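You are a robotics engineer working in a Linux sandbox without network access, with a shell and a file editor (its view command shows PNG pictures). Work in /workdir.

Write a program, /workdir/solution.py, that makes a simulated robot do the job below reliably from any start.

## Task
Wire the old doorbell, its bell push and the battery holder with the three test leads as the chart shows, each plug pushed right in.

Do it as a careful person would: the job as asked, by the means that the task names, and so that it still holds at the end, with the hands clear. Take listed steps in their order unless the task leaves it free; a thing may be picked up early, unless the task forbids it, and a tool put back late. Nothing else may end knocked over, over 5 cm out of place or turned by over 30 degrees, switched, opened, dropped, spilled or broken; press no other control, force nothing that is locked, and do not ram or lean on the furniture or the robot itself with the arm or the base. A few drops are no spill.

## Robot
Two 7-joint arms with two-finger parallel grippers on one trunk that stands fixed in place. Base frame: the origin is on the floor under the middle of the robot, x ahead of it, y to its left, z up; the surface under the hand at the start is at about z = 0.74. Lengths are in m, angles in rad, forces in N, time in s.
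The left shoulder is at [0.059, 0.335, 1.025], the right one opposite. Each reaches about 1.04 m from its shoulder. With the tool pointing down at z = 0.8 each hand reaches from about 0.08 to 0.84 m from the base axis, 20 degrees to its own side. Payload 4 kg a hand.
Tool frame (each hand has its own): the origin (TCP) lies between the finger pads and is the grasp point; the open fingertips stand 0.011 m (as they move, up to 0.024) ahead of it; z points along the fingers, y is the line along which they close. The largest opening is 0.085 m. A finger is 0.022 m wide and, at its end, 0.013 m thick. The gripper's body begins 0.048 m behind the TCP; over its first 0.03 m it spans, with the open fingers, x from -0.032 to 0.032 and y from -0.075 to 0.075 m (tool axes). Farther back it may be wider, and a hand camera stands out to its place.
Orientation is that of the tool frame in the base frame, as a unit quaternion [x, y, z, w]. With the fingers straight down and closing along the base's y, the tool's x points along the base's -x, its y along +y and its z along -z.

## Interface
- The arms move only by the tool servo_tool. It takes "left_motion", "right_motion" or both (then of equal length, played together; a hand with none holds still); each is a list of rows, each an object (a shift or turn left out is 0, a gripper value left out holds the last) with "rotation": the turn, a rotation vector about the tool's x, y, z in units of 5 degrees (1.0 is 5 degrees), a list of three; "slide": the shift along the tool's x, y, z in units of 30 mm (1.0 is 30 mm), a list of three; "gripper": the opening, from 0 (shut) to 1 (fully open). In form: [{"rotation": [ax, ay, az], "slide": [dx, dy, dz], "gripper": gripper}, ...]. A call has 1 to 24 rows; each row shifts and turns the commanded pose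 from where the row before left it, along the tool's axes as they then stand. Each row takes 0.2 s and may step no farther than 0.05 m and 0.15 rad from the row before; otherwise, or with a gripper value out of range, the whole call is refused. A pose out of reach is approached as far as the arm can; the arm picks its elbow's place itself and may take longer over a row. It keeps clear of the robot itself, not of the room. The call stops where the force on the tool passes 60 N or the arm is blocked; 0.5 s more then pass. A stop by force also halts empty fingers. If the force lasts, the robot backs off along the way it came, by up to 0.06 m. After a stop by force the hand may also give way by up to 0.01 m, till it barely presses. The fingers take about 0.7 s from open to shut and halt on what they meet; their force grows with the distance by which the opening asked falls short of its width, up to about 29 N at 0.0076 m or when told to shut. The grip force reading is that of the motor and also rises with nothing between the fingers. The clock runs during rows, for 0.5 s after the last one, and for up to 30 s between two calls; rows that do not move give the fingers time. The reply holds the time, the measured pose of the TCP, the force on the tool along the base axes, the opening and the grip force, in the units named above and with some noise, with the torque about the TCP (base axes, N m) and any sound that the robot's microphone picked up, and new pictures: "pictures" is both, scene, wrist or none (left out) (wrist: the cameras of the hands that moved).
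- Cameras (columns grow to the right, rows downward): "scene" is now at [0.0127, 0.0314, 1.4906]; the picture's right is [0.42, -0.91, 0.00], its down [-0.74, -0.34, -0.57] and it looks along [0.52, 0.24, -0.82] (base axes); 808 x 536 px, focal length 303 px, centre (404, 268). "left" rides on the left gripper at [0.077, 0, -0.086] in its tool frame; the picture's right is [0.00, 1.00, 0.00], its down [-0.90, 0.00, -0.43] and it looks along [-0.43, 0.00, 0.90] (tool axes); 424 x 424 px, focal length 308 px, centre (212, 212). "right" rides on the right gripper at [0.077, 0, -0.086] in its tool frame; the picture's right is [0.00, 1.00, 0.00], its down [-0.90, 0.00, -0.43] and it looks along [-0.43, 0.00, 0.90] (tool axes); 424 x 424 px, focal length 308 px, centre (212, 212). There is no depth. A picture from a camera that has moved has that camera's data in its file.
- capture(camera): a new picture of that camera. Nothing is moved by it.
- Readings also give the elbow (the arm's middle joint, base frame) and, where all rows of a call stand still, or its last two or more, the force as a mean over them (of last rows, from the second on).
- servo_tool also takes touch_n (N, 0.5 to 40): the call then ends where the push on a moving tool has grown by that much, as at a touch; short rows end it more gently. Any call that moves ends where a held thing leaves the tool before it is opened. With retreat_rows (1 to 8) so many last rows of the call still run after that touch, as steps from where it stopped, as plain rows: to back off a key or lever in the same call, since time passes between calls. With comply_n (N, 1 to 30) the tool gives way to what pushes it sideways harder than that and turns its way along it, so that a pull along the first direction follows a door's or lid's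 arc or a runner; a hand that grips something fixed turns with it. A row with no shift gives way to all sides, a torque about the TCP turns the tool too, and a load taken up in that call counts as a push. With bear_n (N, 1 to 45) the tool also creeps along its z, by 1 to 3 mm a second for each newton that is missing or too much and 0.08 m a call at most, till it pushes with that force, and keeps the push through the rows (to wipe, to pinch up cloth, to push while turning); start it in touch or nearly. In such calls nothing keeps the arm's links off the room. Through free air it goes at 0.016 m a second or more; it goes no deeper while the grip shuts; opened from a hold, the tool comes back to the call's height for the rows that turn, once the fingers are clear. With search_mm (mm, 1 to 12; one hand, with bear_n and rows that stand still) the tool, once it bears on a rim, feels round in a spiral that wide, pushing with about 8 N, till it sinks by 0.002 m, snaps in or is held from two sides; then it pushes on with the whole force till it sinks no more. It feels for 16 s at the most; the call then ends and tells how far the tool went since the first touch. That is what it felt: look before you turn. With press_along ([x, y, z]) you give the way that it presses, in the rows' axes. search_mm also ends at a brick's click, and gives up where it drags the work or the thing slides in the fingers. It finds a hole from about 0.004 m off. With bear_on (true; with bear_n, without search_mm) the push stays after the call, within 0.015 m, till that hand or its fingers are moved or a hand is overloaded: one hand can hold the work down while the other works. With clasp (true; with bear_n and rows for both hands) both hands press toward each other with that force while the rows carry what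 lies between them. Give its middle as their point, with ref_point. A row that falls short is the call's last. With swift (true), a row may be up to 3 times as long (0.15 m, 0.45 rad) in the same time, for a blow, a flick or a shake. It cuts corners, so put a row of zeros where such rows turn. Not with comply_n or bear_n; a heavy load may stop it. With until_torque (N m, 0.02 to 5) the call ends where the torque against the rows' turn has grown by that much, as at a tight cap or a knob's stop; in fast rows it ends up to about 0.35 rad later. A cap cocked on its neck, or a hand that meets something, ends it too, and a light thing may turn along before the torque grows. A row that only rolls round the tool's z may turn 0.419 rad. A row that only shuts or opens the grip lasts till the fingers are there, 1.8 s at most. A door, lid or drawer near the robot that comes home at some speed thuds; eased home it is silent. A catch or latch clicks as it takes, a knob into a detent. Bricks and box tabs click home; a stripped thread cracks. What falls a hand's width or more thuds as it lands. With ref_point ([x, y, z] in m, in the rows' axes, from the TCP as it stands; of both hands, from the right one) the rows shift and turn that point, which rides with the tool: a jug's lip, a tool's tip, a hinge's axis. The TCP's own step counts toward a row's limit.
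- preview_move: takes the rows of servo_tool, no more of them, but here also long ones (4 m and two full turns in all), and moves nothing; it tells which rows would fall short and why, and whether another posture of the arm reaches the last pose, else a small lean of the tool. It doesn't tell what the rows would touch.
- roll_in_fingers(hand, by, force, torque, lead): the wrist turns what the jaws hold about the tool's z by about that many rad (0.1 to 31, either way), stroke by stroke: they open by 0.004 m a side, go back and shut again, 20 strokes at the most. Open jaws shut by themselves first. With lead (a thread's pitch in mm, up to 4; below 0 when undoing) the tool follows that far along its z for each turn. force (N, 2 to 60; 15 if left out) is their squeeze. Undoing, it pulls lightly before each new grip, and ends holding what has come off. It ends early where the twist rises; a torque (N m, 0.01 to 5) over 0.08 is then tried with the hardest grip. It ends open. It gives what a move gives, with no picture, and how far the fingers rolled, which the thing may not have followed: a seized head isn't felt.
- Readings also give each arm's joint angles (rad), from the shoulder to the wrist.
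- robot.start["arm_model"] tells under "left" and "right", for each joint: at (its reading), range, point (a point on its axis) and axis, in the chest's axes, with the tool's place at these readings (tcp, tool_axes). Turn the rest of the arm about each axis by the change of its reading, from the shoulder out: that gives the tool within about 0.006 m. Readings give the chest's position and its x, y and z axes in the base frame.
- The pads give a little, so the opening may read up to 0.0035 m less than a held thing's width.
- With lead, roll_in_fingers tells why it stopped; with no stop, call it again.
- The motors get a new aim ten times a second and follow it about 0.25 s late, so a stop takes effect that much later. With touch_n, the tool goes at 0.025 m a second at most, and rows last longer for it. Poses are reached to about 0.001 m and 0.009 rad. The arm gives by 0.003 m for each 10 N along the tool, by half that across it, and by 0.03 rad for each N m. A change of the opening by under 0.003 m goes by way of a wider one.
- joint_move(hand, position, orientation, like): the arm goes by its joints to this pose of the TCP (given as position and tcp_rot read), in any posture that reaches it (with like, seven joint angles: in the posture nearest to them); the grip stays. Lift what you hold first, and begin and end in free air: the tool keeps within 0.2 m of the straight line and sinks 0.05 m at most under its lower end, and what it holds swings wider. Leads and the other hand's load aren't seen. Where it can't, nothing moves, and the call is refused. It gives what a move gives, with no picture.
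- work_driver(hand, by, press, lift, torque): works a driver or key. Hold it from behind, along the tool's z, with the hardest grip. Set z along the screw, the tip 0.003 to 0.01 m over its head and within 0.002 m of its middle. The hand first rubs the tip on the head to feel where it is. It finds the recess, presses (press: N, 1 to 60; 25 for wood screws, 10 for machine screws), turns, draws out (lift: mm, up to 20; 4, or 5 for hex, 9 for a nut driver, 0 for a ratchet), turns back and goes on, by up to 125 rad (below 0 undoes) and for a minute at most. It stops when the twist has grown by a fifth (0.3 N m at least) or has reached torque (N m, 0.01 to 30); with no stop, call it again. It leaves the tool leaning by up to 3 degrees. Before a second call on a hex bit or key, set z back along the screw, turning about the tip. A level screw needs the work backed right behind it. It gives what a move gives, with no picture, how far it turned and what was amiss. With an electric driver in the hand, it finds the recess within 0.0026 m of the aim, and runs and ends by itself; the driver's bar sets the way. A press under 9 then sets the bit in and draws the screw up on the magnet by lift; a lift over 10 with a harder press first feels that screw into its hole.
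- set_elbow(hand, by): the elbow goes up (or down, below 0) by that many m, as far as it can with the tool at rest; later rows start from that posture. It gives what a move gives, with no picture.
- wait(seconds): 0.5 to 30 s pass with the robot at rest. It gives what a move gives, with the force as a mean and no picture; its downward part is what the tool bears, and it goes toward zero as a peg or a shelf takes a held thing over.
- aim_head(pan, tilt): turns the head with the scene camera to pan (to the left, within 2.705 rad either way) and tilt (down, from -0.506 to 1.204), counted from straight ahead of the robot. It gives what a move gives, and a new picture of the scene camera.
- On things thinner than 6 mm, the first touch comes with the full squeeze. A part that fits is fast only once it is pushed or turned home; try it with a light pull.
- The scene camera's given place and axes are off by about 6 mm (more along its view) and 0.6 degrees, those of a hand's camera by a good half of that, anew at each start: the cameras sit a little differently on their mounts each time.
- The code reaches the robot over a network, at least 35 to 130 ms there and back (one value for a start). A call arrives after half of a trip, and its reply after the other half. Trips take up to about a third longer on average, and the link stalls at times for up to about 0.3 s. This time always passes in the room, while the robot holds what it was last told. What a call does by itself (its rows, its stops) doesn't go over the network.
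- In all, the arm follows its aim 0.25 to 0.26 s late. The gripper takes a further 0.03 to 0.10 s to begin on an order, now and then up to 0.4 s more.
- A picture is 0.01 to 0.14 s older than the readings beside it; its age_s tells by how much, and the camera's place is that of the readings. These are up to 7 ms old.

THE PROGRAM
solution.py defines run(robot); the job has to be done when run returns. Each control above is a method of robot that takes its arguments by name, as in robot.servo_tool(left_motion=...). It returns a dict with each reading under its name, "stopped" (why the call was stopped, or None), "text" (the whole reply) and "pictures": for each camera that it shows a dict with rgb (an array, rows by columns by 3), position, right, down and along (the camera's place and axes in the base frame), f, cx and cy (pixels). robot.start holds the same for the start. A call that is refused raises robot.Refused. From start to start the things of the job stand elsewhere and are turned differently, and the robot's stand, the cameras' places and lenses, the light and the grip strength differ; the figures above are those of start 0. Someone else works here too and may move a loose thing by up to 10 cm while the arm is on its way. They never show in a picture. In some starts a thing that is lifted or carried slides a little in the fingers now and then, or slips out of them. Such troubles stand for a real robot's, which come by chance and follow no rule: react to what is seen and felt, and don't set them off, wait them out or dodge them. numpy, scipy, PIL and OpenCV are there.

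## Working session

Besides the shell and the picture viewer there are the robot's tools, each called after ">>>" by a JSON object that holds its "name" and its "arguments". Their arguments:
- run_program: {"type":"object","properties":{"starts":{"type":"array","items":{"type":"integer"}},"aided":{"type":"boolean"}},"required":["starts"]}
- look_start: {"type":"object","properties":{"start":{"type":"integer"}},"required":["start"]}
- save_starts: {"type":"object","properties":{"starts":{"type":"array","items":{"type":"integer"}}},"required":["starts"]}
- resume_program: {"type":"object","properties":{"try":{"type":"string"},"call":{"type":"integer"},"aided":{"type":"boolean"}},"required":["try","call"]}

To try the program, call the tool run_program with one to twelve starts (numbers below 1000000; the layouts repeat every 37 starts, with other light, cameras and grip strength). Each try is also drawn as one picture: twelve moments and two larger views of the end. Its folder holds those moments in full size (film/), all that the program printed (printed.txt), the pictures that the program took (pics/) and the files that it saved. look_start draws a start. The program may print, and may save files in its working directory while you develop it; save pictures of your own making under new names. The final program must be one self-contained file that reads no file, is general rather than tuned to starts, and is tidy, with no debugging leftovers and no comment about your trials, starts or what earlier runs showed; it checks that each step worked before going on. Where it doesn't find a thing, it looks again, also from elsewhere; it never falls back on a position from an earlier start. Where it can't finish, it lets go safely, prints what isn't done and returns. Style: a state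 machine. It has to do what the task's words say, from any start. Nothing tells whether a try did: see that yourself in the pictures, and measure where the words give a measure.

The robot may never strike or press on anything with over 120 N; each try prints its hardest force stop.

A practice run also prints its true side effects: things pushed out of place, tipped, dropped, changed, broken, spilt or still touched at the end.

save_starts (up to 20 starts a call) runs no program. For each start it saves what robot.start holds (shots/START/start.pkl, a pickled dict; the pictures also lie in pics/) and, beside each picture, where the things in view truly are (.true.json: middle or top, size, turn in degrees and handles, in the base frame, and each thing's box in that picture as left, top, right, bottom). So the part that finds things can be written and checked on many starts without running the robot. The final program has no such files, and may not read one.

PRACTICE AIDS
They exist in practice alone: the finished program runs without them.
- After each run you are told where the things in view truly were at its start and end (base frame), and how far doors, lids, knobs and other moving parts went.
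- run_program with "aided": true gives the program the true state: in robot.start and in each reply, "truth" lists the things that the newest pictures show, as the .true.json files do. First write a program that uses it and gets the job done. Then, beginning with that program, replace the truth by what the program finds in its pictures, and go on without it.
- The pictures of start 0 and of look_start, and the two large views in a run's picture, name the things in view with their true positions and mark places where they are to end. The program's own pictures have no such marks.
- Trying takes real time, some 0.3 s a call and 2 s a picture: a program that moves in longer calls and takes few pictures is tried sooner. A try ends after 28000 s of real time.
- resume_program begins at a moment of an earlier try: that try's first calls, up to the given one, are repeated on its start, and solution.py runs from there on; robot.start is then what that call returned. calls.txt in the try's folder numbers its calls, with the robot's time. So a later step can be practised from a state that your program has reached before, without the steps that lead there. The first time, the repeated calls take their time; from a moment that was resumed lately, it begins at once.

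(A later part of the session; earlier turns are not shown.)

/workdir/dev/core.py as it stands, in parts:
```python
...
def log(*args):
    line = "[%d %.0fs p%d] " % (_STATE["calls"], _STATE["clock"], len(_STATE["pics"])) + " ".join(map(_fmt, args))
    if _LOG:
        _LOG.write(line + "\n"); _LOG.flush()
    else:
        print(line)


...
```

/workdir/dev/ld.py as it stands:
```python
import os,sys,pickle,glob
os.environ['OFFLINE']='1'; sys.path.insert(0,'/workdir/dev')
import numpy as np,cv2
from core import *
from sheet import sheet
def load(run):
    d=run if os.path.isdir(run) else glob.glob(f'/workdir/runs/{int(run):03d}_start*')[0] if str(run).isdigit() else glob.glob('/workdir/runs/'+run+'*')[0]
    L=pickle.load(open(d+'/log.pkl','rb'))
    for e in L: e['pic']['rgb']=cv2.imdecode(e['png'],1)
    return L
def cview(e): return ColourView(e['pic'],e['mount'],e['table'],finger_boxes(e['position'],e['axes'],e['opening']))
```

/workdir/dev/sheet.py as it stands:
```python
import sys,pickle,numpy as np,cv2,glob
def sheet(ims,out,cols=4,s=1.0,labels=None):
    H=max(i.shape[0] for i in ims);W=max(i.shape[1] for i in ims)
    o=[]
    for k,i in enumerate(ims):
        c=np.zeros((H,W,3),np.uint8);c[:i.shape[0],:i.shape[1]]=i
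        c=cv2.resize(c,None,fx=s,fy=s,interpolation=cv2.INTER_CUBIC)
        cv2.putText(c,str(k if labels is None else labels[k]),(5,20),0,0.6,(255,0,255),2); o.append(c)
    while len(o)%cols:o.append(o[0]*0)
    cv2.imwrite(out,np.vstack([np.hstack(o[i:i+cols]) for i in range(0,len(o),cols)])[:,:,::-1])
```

```bash
cd /workdir && cat dev/parts/50_job.py dev/parts/90_debug.py
```

```text
# ---------------------------------------------------------------- the job

MAX_ERRANDS = 45
ARM_STIFFNESS = 4000         # N per m, on the stiff side
# Where the pin is tried, in turn, from where its socket is thought to be: (left, up) in mm.
FEELERS = np.array([(0, 0), (0, 1.6), (0, -1.6), (1.3, 0.5), (-1.3, 0.5), (0, 3.4), (0, -3.4)]) / 1000
# Where the two hands hover to see the table: beyond the devices' fronts, middle, half their distance.
STATIONS = ((-0.14, 0, 0.19), (-0.25, 0, 0.30), (-0.07, 0.1, 0.18), (-0.07, -0.1, 0.18))


class State(Enum):
    LIMBER = auto()
    FIND_DEVICES = auto()
    CALIBRATE = auto()
    SURVEY = auto()
    CHOOSE = auto()
    LOOK = auto()
    GRIP = auto()
    CARRY = auto()
    ALIGN = auto()
    ENTER = auto()
    DRAW_BACK = auto()
    PUSH = auto()
    RELEASE = auto()
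    SET_DOWN = auto()
    LET_GO = auto()
    TUG = auto()
    WITHDRAW = auto()
    INSPECT = auto()
    REGRIP = auto()
    FINISH = auto()
    END = auto()


class Job:
    """The state machine: each state's method does one step, checks it and names the next."""

    def __init__(self, robot):
        self.arms = Arms(robot)
        self.board = self.bench = None
        self.errand = None           # what a hand is about
        self.target = None           # the plug to be drawn out by its cable
        self.hold = None             # how the plug sits in that hand
        self.misses = 0
        self.tries = Counter()       # by (what, socket)
        self.hindered = []           # plugs that could not be gripped as they lay

    def run(self):
        state = State.LIMBER
        while state is not State.END:
            try:
                state = getattr(self, state.name.lower())()
            except self.arms.robot.Refused as refusal:
                print(f"A call was refused in the step {state.name}: {refusal}")
                state = self.after_refusal(state)
        seated = self.bench.seated if self.bench else ()
        missing = [TERMINALS[k] for k in range(6) if k not in seated]
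        print("Not plugged in: " + ", ".join(missing) if missing else "All six plugs are in.")

    def attempt(self, what, k, limit):
        """Count an attempt, unless there have been too many."""
        self.tries[what, k] += 1
        log("  attempt", what, k, self.tries[what, k])
        return self.tries[what, k] <= limit

    def after_refusal(self, state):
        """Put down what is held, then begin anew from a look at the table, or give up."""
        for hand in self.arms.hands:
            hand.aim_here()
        if state is State.FINISH or not self.attempt("refusal", None, 8):
            return State.END
        if self.hold is not None:
            return State.LET_GO if state in (State.SET_DOWN, State.PUSH, State.RELEASE) else State.SET_DOWN
        return State.WITHDRAW if self.bench and self.tries["refusal", None] < 6 else State.FINISH

    def limber(self):
        """Bring a cramped arm back into the easy posture, well above the devices."""
        for hand in self.arms.hands:
            for height in (0.23, 0.32):
                if hand.cramped:
                    self.arms.rise(TABLE_Z + height)
                    self.arms.limber(hand)
        return State.SURVEY if self.bench else State.FIND_DEVICES

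    # -- finding the devices

    def find_devices(self):
        pairs = []
        for x, y in ((0.51, 0.0), (0.47, 0.07), (0.47, -0.07), (0.56, 0.0)):
            self.arms.travel({hand: [Pose(np.array([x, y + hand.side * 0.16, 0.95]), 0.0, 0.45)]
                              for hand in self.arms.hands}, settle=1)
            for hand in self.arms.hands:
                pairs += socket_pairs(View(self.arms.picture(hand)))
            middles = device_row(pairs)
            if middles is not None:
                across = unit(middles[0] - middles[2])
                self.board = Board(np.array([middle + side * across * SOCKET_SPACING / 2
                                             for middle in middles for side in (1, -1)]))
                return State.CALIBRATE
        print("The sockets of the three devices were not found.")
        return State.FINISH

    def sight_sockets(self, hand, swing):
        """Show one hand's camera its four nearest sockets from several sides."""
        board, other, sightings = self.board, self.arms.other(hand), []
        own = (0, 1, 2, 3) if hand.side > 0 else (5, 4, 3, 2)
        for seen, yaw, tilt, distance in ((own[:2], 45, 25, 0.18), (own[:2], 5, 40, 0.16),
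                                          (own, 0, 10, 0.26), (own[2:], -22, 25, 0.18)):
            pose = looking_at(board.sockets[list(seen)].mean(0),
                              board.yaw + hand.side * np.radians(yaw + swing), np.radians(tilt), distance)
            self.arms.travel({hand: [pose], other: [other.rest]}, settle=3)
            picture = self.arms.picture(hand)
            for k in seen:
                pixel = ring_pixel(View(picture), board.sockets[k], 0.022)
                if pixel is not None:
                    sightings.append((hand.name, picture, k, pixel))
            if len(seen) == 4:
                hand.table_colour = np.median(picture["rgb"][:150].reshape(-1, 3), axis=0)
        self.arms.move(hand, hand.aim.shifted(UP * 0.04))
        return sightings

    def calibrate(self):
        """Fit the sockets and the cameras' mounts; look from more sides till the fit is sound."""
        sightings = []
        for swing in (0, 12, -8):
            for hand in self.arms.hands:
                sightings += self.sight_sockets(hand, swing)
            if len(sightings) < 14:
                continue
            sockets, mounts, errors = adjust(sightings, self.board.sockets)
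            log("calibration", sockets[[0, 5]], (sockets[:, 2] * 1000).round(1), len(errors), errors.max())
            good = Counter((name, k) for (name, _, k, _), error in zip(sightings, errors) if error < 1.0)
            if len(good) == 8 and min(good.values()) >= 2:
                self.board = Board(sockets)
                self.bench = Bench(self.board, self.arms.hands)
                for hand in self.arms.hands:
                    hand.mount = mounts[hand.name]
                return State.LIMBER
        print("The sockets could not be measured.")
        return State.FIND_DEVICES if self.attempt("calibrate", None, 1) else State.FINISH

    # -- finding the plugs

    def views_from(self, station):
        ahead, middle, apart = station
        self.arms.travel({hand: [Pose(self.board.place(ahead, middle + hand.side * apart, 0.27),
                                      self.board.yaw + hand.side * 0.1)]
                          for hand in self.arms.hands}, settle=2,
                         opening=dict.fromkeys(self.arms.hands, FULL_OPENING))
        return [self.arms.view(hand) for hand in self.arms.hands]

    def survey(self):
        bench = self.bench
        wanted = Counter(CHART[k] for k in range(6) if k not in bench.seated)
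        if not wanted:
            return State.INSPECT
        bench.views, found = [], {}
        for station in STATIONS:
            bench.views += map(bench.table_view, self.views_from(station))
            for colour, count in wanted.items():
                if len(found.get(colour, ())) < count:
                    found[colour] = loose_plugs(bench.views, colour, self.board, bench.loose)[:count]
            if all(len(found[colour]) == count for colour, count in wanted.items()):
                break
        bench.loose = sum(found.values(), [])
        log("survey", bench.loose)
        log("joints", [h.joints for h in self.arms.hands])
        return State.CHOOSE

    # -- choosing what to do next

    def take_on(self, errands):
        """Make the first of the errands that an arm can follow the present one."""
        self.errand = next((errand for errand in errands[:6]
                            if self.arms.in_reach(errand.hand, self.bench.path(errand))), None)
        return self.errand is not None

    def take_on_parking(self, plug, k):
        return any(self.take_on(self.bench.errands(plug, k, spot))
                   for spot in islice(self.bench.parking_spots(plug, k), 3))

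    def is_hindered(self, plug):
        return any(np.linalg.norm(plug.centre - other.centre) < 0.012 for other in self.hindered)

    def is_caught(self, plug):
        return self.is_hindered(plug) or self.bench.trapped(plug.colour, plug.centre)

    def choose(self):
        bench = self.bench
        if not self.attempt("errand", None, MAX_ERRANDS):
            return State.FINISH
        options = []
        for plug, k in sum(map(bench.next_plugs, COLOURS), []):
            errands = bench.errands(plug, k)
            awkward = self.is_caught(plug) or not errands
            rank = bench.rank(plug, k) + 1.7 * awkward + 0.5 * self.tries["seat", k]
            options.append((rank, k, plug, errands))
        log("options", [(round(o[0], 2), o[1], len(o[3])) for o in sorted(options, key=lambda o: o[:2])])
        for _, k, plug, errands in sorted(options, key=lambda option: option[:2]):
            for other, j in bench.in_the_way(plug.colour):
                if self.attempt("clear", j, 3):
                    self.target = other
                    return State.LOOK if self.take_on_parking(other, j) else State.TUG
            self.target = plug
            tug_first = self.is_caught(plug) and self.tries["tug", k] <= self.tries["seat", k]
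            if tug_first and self.attempt("tug", k, 5):
                return State.TUG
            if self.take_on(errands) and self.attempt("seat", k, 8):
                return State.LOOK
            if self.attempt("park", k, 3) and self.take_on_parking(plug, k):
                return State.LOOK
            if self.attempt("tug", k, 5):
                return State.TUG
        return State.INSPECT

    # -- picking a plug up

    def look(self):
        """Measure the plug from close by, and place the pads clear of other leads."""
        errand, hand, bench = self.errand, self.errand.hand, self.bench
        log("errand", errand.plug, errand.k, hand.name, np.degrees(errand.tilt), errand.shift, errand.spot)
        other, views = self.arms.other(hand), []
        for stage in range(2):
            self.arms.travel({hand: [errand.looks[stage]], other: [other.rest]}, settle=2,
                             opening={hand: LOOK_OPENING})
            views.append(bench.table_view(self.arms.view(hand)))
            plug = fit_flat(views, errand.plug)
            if plug.match < 0.6 or np.linalg.norm(plug.centre - errand.plug.centre) > 0.012:
                log("look failed", plug)
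                return State.WITHDRAW
            errand.plug = replace(plug, axes=frame(plug.yaw, errand.plug.pitch))
        centre = self.board.on_table(errand.plug.centre)
        errand.plug = settle_plug(views + bench.views[:2], replace(errand.plug, centre=centre))
        self.errand, hindrance = bench.best_grip(errand, views + bench.views)
        log("look", errand.plug, "hindrance", hindrance, self.errand.shift, self.errand.lift, self.errand.covered)
        if hindrance == np.inf or (hindrance > 120 and not self.is_hindered(errand.plug)):
            self.hindered.append(errand.plug)
            return State.WITHDRAW
        return State.GRIP

    def come_down(self, hand, approach, grip, opening):
        """Lower the open fingers to a grip; gives by how much they stay short of it."""
        self.arms.move(hand, approach, step=0.015, opening=opening, settle=1)
        self.arms.home_in(hand, approach, lambda: approach.position - hand.position, 0.0013)
        self.arms.move(hand, grip.shifted(-grip.axes[:, 2] * 0.016), step=0.005, touch_n=3.0) \
            and self.arms.move(hand, grip, step=0.002, touch_n=3.0)
        return (grip.position - hand.position) @ grip.axes[:, 2]

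    def grip(self):
        errand, hand = self.errand, self.errand.hand
        short = self.come_down(hand, errand.approach, errand.grip, GRIP_OPENING)
        if short + errand.lift < 0.009:
            self.arms.grip(hand, 0.0)
        log("gripped", short * 1000, hand.opening)
        if not self.holding():
            self.hindered.append(errand.plug)
            return State.LET_GO
        self.take_hold()
        return State.CARRY

    def take_hold(self):
        self.hold, self.misses = Hold.of(self.errand.plug, self.errand.hand), 0

    def holding(self):
        return abs(self.errand.hand.opening - BODY_WIDTH) < 0.0015

    def carry(self):
        errand, hand = self.errand, self.errand.hand
        arrived = self.arms.move(hand, *self.bench.route(errand, self.hold, hand.aim),
                                 step=0.02, touch_n=8.0)
        log("carried", arrived, hand.force, hand.opening)
        self.hindered.clear()
        if not self.holding():
            return State.LET_GO
        return State.ALIGN if arrived and errand.spot is None else State.SET_DOWN

    # -- plugging it in

    def tip_place(self):
        """Where the held pin's tip is from its socket: (into it, to the left, up)."""
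        tip, k = self.hold.plug(self.errand.hand).along(TIP_AHEAD), self.errand.k
        return (tip - self.board.sockets[k]) @ frame(self.board.socket_yaw(k))

    def align(self):
        """See whether the plug has slid in the fingers, and set its pin before the hole."""
        hand, k = self.errand.hand, self.errand.k
        if self.misses == len(FEELERS) or self.hold.has_slid(self.arms.view(hand), hand):
            self.arms.move(hand, hand.aim.shifted(-heading(hand.aim.yaw) * 0.02))
            return State.SET_DOWN
        axes, offset = frame(self.board.socket_yaw(k)), np.r_[0, FEELERS[self.misses]]
        far, near = (self.bench.at_socket(self.hold, k, depth).shifted(axes @ offset)
                     for depth in (-0.01, -0.004))
        self.arms.move(hand, far, near, step=0.005, settle=1)
        self.arms.home_in(hand, near, lambda: axes @ (offset - self.tip_place() * [0, 1, 1]), 0.0006)
        log("aligned", self.tip_place() * 1000)
        return State.ENTER

    def enter(self):
        """Feel the pin into the hole."""
        hand, k = self.errand.hand, self.errand.k
        inward = heading(self.board.socket_yaw(k))
        self.arms.slide(hand, inward * (0.012 - self.tip_place()[0]), 14, touch_n=10.0)
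        log("entered", self.tip_place() * 1000, hand.force)
        return State.PUSH if self.holding() and self.tip_place()[0] > 0.0035 else State.DRAW_BACK

    def draw_back(self):
        """The pin has missed the hole: take it off the socket for another try."""
        self.misses += 1
        inward = heading(self.board.socket_yaw(self.errand.k))
        self.arms.slide(self.errand.hand, -inward * (self.tip_place()[0] + 0.012), 4, settle=1)
        return State.ALIGN if self.holding() else State.LET_GO

    def push(self):
        """Push on till the plug snaps home, giving way to what presses it sideways."""
        hand, k = self.errand.hand, self.errand.k
        inward, snaps = heading(self.board.socket_yaw(k)), self.arms.snaps
        step = max(PIN_LENGTH + 0.0045 - self.tip_place()[0], 0.004)
        for _ in range(7):
            sideways = hand.force - inward * (hand.force @ inward)
            self.arms.slide(hand, inward * min(step, 0.013) + sideways / ARM_STIFFNESS,
                            2 + int(min(step, 0.013) / 0.0013), settle=2)
            log("pushed", self.tip_place() * 1000, hand.force, self.arms.snaps - snaps)
            if self.arms.snaps > snaps or -hand.force @ inward > 28 or not self.holding():
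                break
            step = max(step - 0.013, 0.0025)
        return State.RELEASE if self.tip_place()[0] > 0.009 else State.DRAW_BACK

    def gap_of(self, k, views):
        """How far the plug stands out of socket k in these views; None if there is none."""
        home = self.bench.home_plug(k)
        plug = fit_along(views, home)
        gap = (home.centre - plug.centre) @ home.axes[:, 0]
        log("seat", k, gap * 1000, plug.match)
        return gap if plug.match > 0.65 else None

    def release(self):
        """Take the push off, let go, and see that the plug sits right in."""
        hand, k = self.errand.hand, self.errand.k
        inward = heading(self.board.socket_yaw(k))
        self.arms.slide(hand, hand.position - hand.aim.position + inward * 0.001, 2, settle=1)
        self.arms.grip(hand, GRIP_OPENING + 0.004)
        self.hold = None
        clear = hand.aim.shifted(-hand.aim.axes[:, 2] * 0.025)
        self.arms.move(hand, clear, clear.shifted(UP * 0.04), step=0.015, settle=2)
        return self.judge(k, [self.arms.view(hand)], State.WITHDRAW)

    def judge(self, k, views, otherwise):
        """Note whether socket k has its plug; one that stands out is pushed again."""
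        gap = self.gap_of(k, views)
        self.bench.seated.discard(k)
        if gap is not None and gap < 0.002:
            self.bench.seated.add(k)
        elif gap is not None and self.attempt("push", k, 3):
            home = self.bench.home_plug(k)
            hand = self.arms.left if k < 3 else self.arms.right
            self.errand = Errand(replace(home, centre=home.along(-gap)), k, hand, TILTS[2], -0.002)
            return State.REGRIP
        return otherwise

    def regrip(self):
        """Take hold of a plug that is not right in."""
        errand, hand = self.errand, self.errand.hand
        other = self.arms.other(hand)
        self.arms.rise(self.board.table_z + 0.17)
        self.arms.move(other, other.rest)
        self.arms.move(hand, errand.looks[0])
        if self.come_down(hand, errand.approach, errand.grip, GRIP_OPENING + 0.003) < 0.006:
            self.arms.grip(hand, 0.0)
        if not self.holding():
            return State.LET_GO
        self.take_hold()
        return State.PUSH

    # -- moving a plug to a better place

    def set_down(self):
        hand, board = self.errand.hand, self.board
        ahead, left, height = board.local(self.hold.plug(hand).centre)
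        spot = board.place(min(ahead, -0.085), left, BODY_WIDTH / 2)
        low = self.hold.pose_for(spot, hand.yaw)
        self.arms.move(hand, low.shifted(UP * (height - BODY_WIDTH / 2)), step=0.01, touch_n=8.0)
        self.arms.move(hand, low, step=0.003, touch_n=3.0)
        return State.LET_GO

    def let_go(self):
        self.hold = None
        self.arms.grip(self.errand.hand, GRIP_OPENING + 0.004)
        return State.WITHDRAW

    def tug(self):
        """Draw a plug that cannot be gripped into the open, by its cable."""
        plug, bench = self.target, self.bench
        views = bench.views[:2] + [bench.table_view(view)
                                   for view in self.views_from((-0.27, 0.0, 0.2))]
        for hand, grip, end in bench.tugs(plug, views)[:6]:
            approach, other = grip.shifted(UP * 0.045), self.arms.other(hand)
            high = grip.shifted(UP * 0.13)
            if not self.arms.in_reach(hand, [high, grip, end]):
                continue
            self.arms.travel({hand: [high], other: [other.rest]}, opening={hand: TUG_OPENING})
            short = self.come_down(hand, approach, grip, TUG_OPENING)
            self.arms.grip(hand, 0.0)
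            log("tug", plug, hand.name, grip.position, np.degrees(grip.yaw), end.position, short * 1000, hand.opening)
            if 0.001 < hand.opening < 0.0065:
                self.arms.move(hand, hand.aim.shifted(UP * 0.003), end, step=0.01, touch_n=7.0)
            self.arms.grip(hand, TUG_OPENING)
            break
        return State.WITHDRAW

    def withdraw(self):
        """Lift the empty hands clear, before the table is looked over anew."""
        self.arms.rise(self.board.table_z + 0.15)
        return State.LIMBER

    # -- the end

    def inspect(self):
        """Look at each device from close by: are its plugs right in?"""
        bench, board = self.bench, self.board
        if not self.attempt("inspect", None, 6):
            return State.FINISH
        for hand, sockets in ((self.arms.left, (0, 1)), (self.arms.left, (2, 3)),
                              (self.arms.right, (4, 5))):
            other = self.arms.other(hand)
            middle = np.mean([bench.home_plug(k).centre for k in sockets], axis=0)
            self.arms.rise(board.table_z + 0.15)
            self.arms.travel({hand: [looking_at(middle, board.yaw, TILTS[0], 0.2)],
                              other: [other.rest]}, opening={hand: FULL_OPENING}, settle=2)
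            views = [self.arms.view(hand)]
            for k in sockets:
                if self.judge(k, views, None):
                    return State.REGRIP
        return State.FINISH if len(bench.seated) == 6 else State.WITHDRAW

    def finish(self):
        self.arms.rise(TABLE_Z + 0.15)
        self.arms.travel({hand: [hand.rest] for hand in self.arms.hands})
        return State.END


def run(robot):
    Job(robot).run()


# ---- development only
import os as _os, time as _time
_LOG = open("log.txt", "a") if _os.environ.get("OFFLINE") is None else None
_STATE = {"calls": 0, "clock": 0.0, "pics": []}
np.set_printoptions(suppress=True, precision=4, linewidth=250)


def _fmt(x):
    if isinstance(x, Plug):
        return "<%s %.4f %.4f %.4f y%.0f p%.0f m%.2f>" % (x.colour[0], *x.centre, np.degrees(x.yaw), np.degrees(x.pitch), x.match)
    if isinstance(x, dict):
        return " ".join(f"{k}:{_fmt(v)}" for k, v in x.items())
    if isinstance(x, (list, tuple)):
        return "[" + " ".join(map(_fmt, x)) + "]"
    if isinstance(x, np.ndarray):
        return str(x.round(4 if np.abs(x).max(initial=0) < 0.95 else 1).tolist()).replace(",", "")
    if isinstance(x, float):
        return "%.4g" % x
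    return str(x)


def log(*args):
    line = "[%d %.0fs p%d] " % (_STATE["calls"], _STATE["clock"], len(_STATE["pics"])) + " ".join(map(_fmt, args))
    if _LOG:
        _LOG.write(line + "\n"); _LOG.flush()
    else:
        print(line)


_take, _picture, _run = Arms.take, Arms.picture, run


def _take2(self, reply):
    _STATE["calls"] += 1
    _STATE["clock"] = reply.get("clock", 0)
    if reply.get("stopped") or "heard" in reply["text"]:
        if reply.get("stopped") or reply.get("heard") != "snap":
            log("  !", str(reply.get("stopped"))[:90], reply.get("heard"))
    if reply["left_elbow"][1] > _STATE.get("elbow", (0,))[0]:
        _STATE["elbow"] = (reply["left_elbow"][1], _STATE.get("state"), _STATE["calls"])
    _STATE["last"] = {k: v for k, v in reply.items() if k not in ("pictures", "text")}
    return _take(self, reply)


def _picture2(self, hand):
    picture = _picture(self, hand)
    _STATE["calls"] += 1
    job = _STATE["job"]
    _STATE["pics"].append(dict(hand=hand.name, pic={k: v for k, v in picture.items() if k != "rgb"}, png=cv2.imencode(".png", picture["rgb"])[1], mount=hand.mount, table=hand.table_colour,
                               position=hand.position, axes=hand.axes, opening=hand.opening, state=_STATE.get("state"), call=_STATE["calls"],
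                               hold=job.hold and (job.hold.colour, job.hold.centre, job.hold.axes), seated=set(job.bench.seated) if job.bench else set(), loose=[(q.colour, q.centre, q.axes) for q in job.bench.loose] if job.bench else [],
                               sockets=job.board and job.board.sockets, socket=job.errand and job.errand.k))
    return picture


Arms.take, Arms.picture = _take2, _picture2
for _s in State:
    def _wrap(f, name):
        def g(self):
            _STATE["job"], _STATE["state"] = self, name
            return f(self)
        return g
    if hasattr(Job, _s.name.lower()):
        setattr(Job, _s.name.lower(), _wrap(getattr(Job, _s.name.lower()), _s.name))


def run(robot):
    import pickle
    t = _time.time()
    try:
        _run(robot)
    except Exception:
        import traceback
        log(traceback.format_exc())
        raise SystemExit("crashed, see log")
    finally:
        log("elbow", round(_STATE["job"].board.origin[1] + 0.68 - _STATE["elbow"][0], 3), _STATE["elbow"][1])
        log("real seconds", _time.time() - t)
        pickle.dump(_STATE["pics"], open("log.pkl", "wb"))
```

View /workdir/runs/019_start62/film.png

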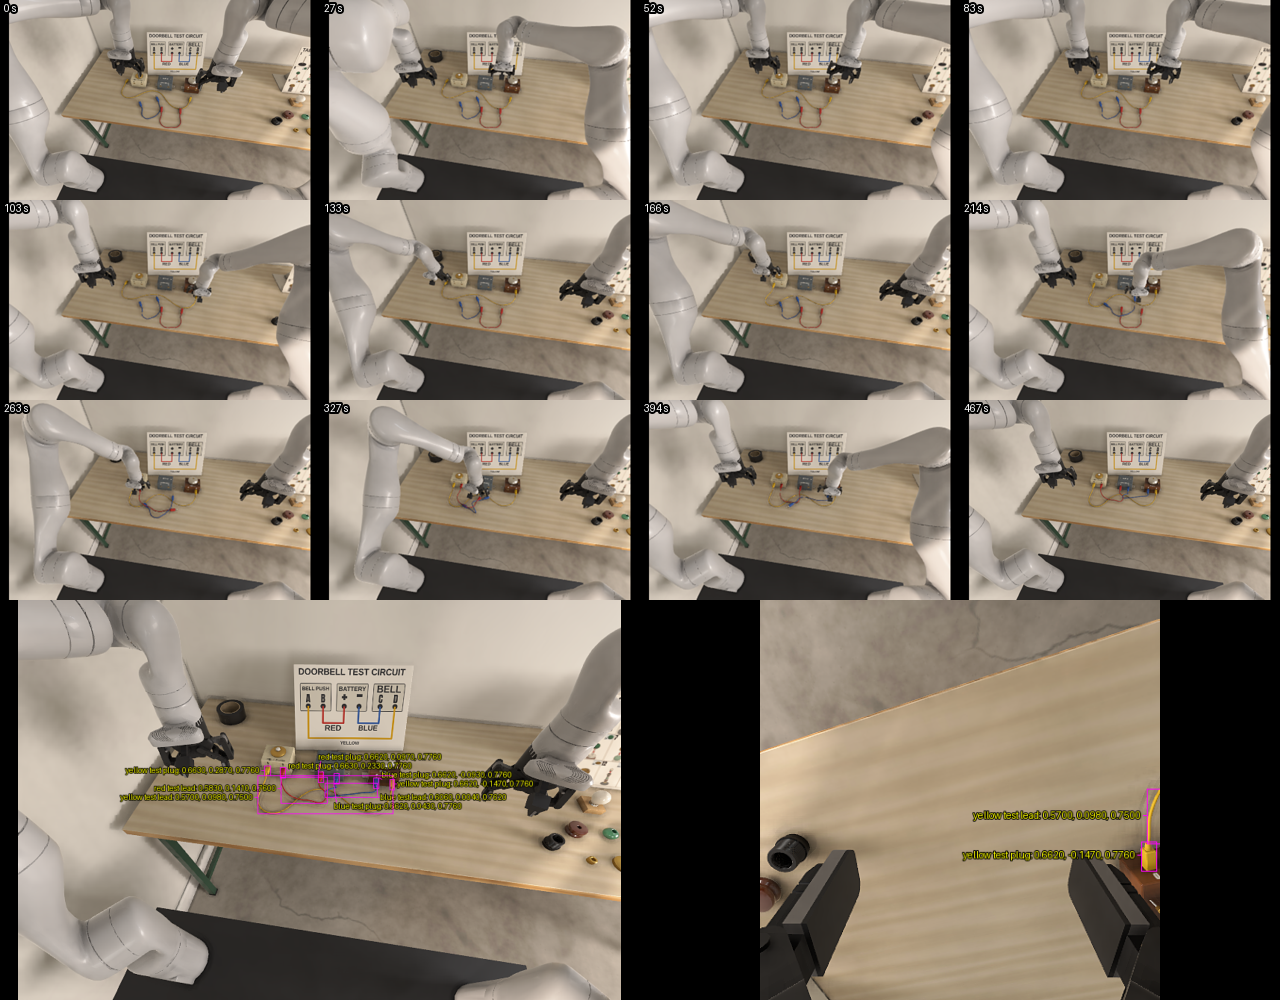

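```bash
cd /workdir && for r in 17 18 19; do for d in runs/0${r}_start*; do echo -n "$(basename $d): "; grep -h "elbow" $d/log.txt | tail -1 | cut -c1-60 | tr '\n' ' '; grep -c "blocked" $d/log.txt; done; done; python3 dev/summ.py 19 | cut -c260-700; cat dev/show.py; cat dev/lint.py; python3 -c "
import pickle
p=pickle.load(open('runs/019_start62/log.pkl','rb')); print(len(p), [(i,q['state']) for i,q in enumerate(p)][-5:])"
```

```text
017_start10: [179 321s p49] elbow 0.278 LOOK 0
017_start15: [192 340s p53] elbow 0.271 INSPECT 0
017_start23: [191 347s p53] elbow 0.188 LOOK 0
017_start24: [178 335s p49] elbow 0.25 LOOK 0
017_start28: [211 411s p58] elbow 0.194 GRIP 0
017_start31: [220 429s p60] elbow 0.332 RELEASE 0
017_start32: [214 389s p57] elbow 0.315 INSPECT 0
017_start33: [177 335s p49] elbow 0.334 INSPECT 0
017_start34: [172 310s p49] elbow 0.207 LOOK 0
017_start35: [171 329s p49] elbow 0.276 LIMBER 0
017_start56: [210 387s p61] elbow 0.165 LOOK 0
017_start8: [217 403s p58] elbow 0.305 LOOK 0
018_start1016: [199 353s p53] elbow 0.238 INSPECT 0
018_start123456: [187 350s p53] elbow 0.288 LOOK 0
018_start2015: [192 341s p53] elbow 0.215 LOOK 0
018_start250011: [176 315s p53] elbow 0.276 INSPECT 0
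018_start3026: [185 338s p53] elbow 0.28 LOOK 0
018_start4013: [197 380s p53] elbow 0.213 LOOK 0
018_start500021: [186 335s p53] elbow 0.249 LOOK 0
018_start5003: [187 350s p53] elbow 0.334 LOOK 0
018_start6060: [248 422s p73] elbow 0.263 LOOK 0
018_start70004: [189 348s p53] elbow 0.239 GRIP 0
018_start81234: [211 421s p61] elbow 0.168 LOOK 0
018_start999001: [161 288s p49] elbow 0.268 LOOK 0
019_start40: [221 410s p61] elbow 0.253 GRIP 0
019_start42: [236 431s p67] elbow 0.211 GRIP 0
019_start44: [228 401s p61] elbow 0.326 INSPECT 0
019_start46: [270 480s p69] elbow 0.314 LOOK 0
019_start50: [246 430s p65] elbow 0.238 GRIP 0
019_start53: [238 463s p65] elbow 0.189 LOOK 0
019_start58: [238 438s p69] elbow 0.259 LOOK 0
019_start62: [250 467s p67] elbow 0.248 LOOK 0
019_start64: [277 522s p77] elbow 0.2 LOOK 0
019_start67: [256 494s p69] elbow 0.277 LOOK 0
GRIP | real 609s sim 410s | All six plugs are in.
14 elbow 0.211 GRIP | real 631s sim 431s | All six plugs are in.
6s sim 401s | All six plugs are in.
0001 | p36 ry3>1L14 PARK INJECT 5 6 0 | p40 ry11>1L14 PARK touch | p44 by-31>4R14 | p50 by63>3L14 | p56 ry27>1L14 | p62 ry-47>2L14 elbow 0.314 LOOK | real 716s sim 480s | All six plugs are in.
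58 by49>3L20 GAP5:-1.8m0.86 elbow 0.238 GRIP | real 659s sim 430s | All six plugs are in.
y51>3R14 elbow 0.189 LOOK | real 679s sim 463s | All six plugs are in.
56 ry35>1L14 | p62 ry-51>2R14 touch elbow 0.259 LOOK | real 681s sim 438s | All six plugs are in.
] 0.9117 touch | p47 ry-22>2L14 h64 lift z0.7495p-2 touch MISS1.1 | p54 by-62>4R14 h6 | p60 by136>3L14 h35 sh2 lift elbow 0.248 LOOK | real 720s sim 467s | All six plugs are in.
PARK sh5 | p54 by23>3L14 NOSNAP13.1/20N NOSNAP13.5/20N NOSNAP15.1/20N | p60 ry-29>1R14 INJECT 6 22 0 | p64 ry-16>1R14 | p70 ry-37>2R14 elbow 0.2 LOOK | real 726s sim 522s | All six plugs are in.
4 ry16>1L14 h23 | p40 ry-63>2R14 sh2 lift | p46 yy23>0L14 | p54 TUG <b short0.4 open3.0 | p56 by32>4R14 h29 sh2 lift | p62 by43>3L14 h64 sh2 lift L elbow 0.277 LOOK | real 740s sim 494s | All six plugs are in.
from ld import *
L=load(sys.argv[1]); idx=[int(a) for a in sys.argv[2].split(',')]
s=float(sys.argv[3]) if len(sys.argv)>3 else 1.0
cols=int(sys.argv[4]) if len(sys.argv)>4 else 3
sheet([L[i-1]['pic']['rgb'] for i in idx],'/workdir/view/a.png',cols,s,[f"p{i} {L[i-1]['state']}" for i in idx])
import ast,builtins,sys
T=ast.parse(open('/workdir/solution.py').read())
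C={}
for c in T.body:
    if isinstance(c,ast.ClassDef):
        n=set()
        for x in ast.walk(c):
            if isinstance(x,ast.Attribute) and isinstance(x.ctx,ast.Store) and isinstance(x.value,ast.Name) and x.value.id=='self': n.add(x.attr)
        for x in c.body:
            if isinstance(x,ast.FunctionDef): n.add(x.name)
            if isinstance(x,ast.AnnAssign): n.add(x.target.id)
            if isinstance(x,ast.Assign): n|={t.id for t in x.targets}
        for b in c.bases:
            if getattr(b,'id',0) in C: n|=C[b.id]
        C[c.name]=n
V=dict(bench='Bench',board='Board',arms='Arms',hand='Hand',errand='Errand',hold='Hold',plug='Plug',view='ColourView',State='State',grip='Pose',pose='Pose',aim='Pose',home='Plug',spot='Plug')
def chk(node,cls):
    for x in ast.walk(node):
        if isinstance(x,ast.Attribute):
            b=x.value.id if isinstance(x.value,ast.Name) else x.value.attr if isinstance(x.value,ast.Attribute) else None
            k=cls if b=='self' else V.get(b)
            if k and x.attr not in C[k]: print('line',x.lineno,b,x.attr)
for c in T.body: chk(c,c.name if isinstance(c,ast.ClassDef) else None)
import symtable
top=symtable.symtable(open('/workdir/solution.py').read(),'s','exec'); G={s.get_name() for s in top.get_symbols() if s.is_assigned() or s.is_imported() or s.is_namespace()}
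used=set()
def walk(t):
    for s in t.get_symbols():
        if s.is_referenced() and (s.is_global() or t is top):
            used.add(s.get_name())
            if s.get_name() not in G and not hasattr(builtins,s.get_name()): print('undefined',s.get_name(),t.get_name())
    for ch in t.get_children(): walk(ch)
walk(top); print('unused:',[g for g in G-used if not g.startswith('_') and g!='run'])
attrs={x.attr for x in ast.walk(T) if isinstance(x,ast.Attribute) and isinstance(x.ctx,ast.Load)}
print('unused members:',[(k,a) for k in C for a in C[k] if a not in attrs and not a.startswith('__') and not (k=='Job' and a.upper() in C['State'])])
67 [(62, 'ALIGN'), (63, 'RELEASE'), (64, 'INSPECT'), (65, 'INSPECT'), (66, 'INSPECT')]
```

```bash
cd /workdir/dev && python3 show.py 019_start62 65,66,67 1.2 3 2>&1 | tail -3; cat ld.py | head -20
```

```text
import os,sys,pickle,glob
os.environ['OFFLINE']='1'; sys.path.insert(0,'/workdir/dev')
import numpy as np,cv2
from core import *
from sheet import sheet
def load(run):
    d=run if os.path.isdir(run) else glob.glob(f'/workdir/runs/{int(run):03d}_start*')[0] if str(run).isdigit() else glob.glob('/workdir/runs/'+run+'*')[0]
    L=pickle.load(open(d+'/log.pkl','rb'))
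    for e in L: e['pic']['rgb']=cv2.imdecode(e['png'],1)
    return L
def cview(e): return ColourView(e['pic'],e['mount'],e['table'],finger_boxes(e['position'],e['axes'],e['opening']))
```

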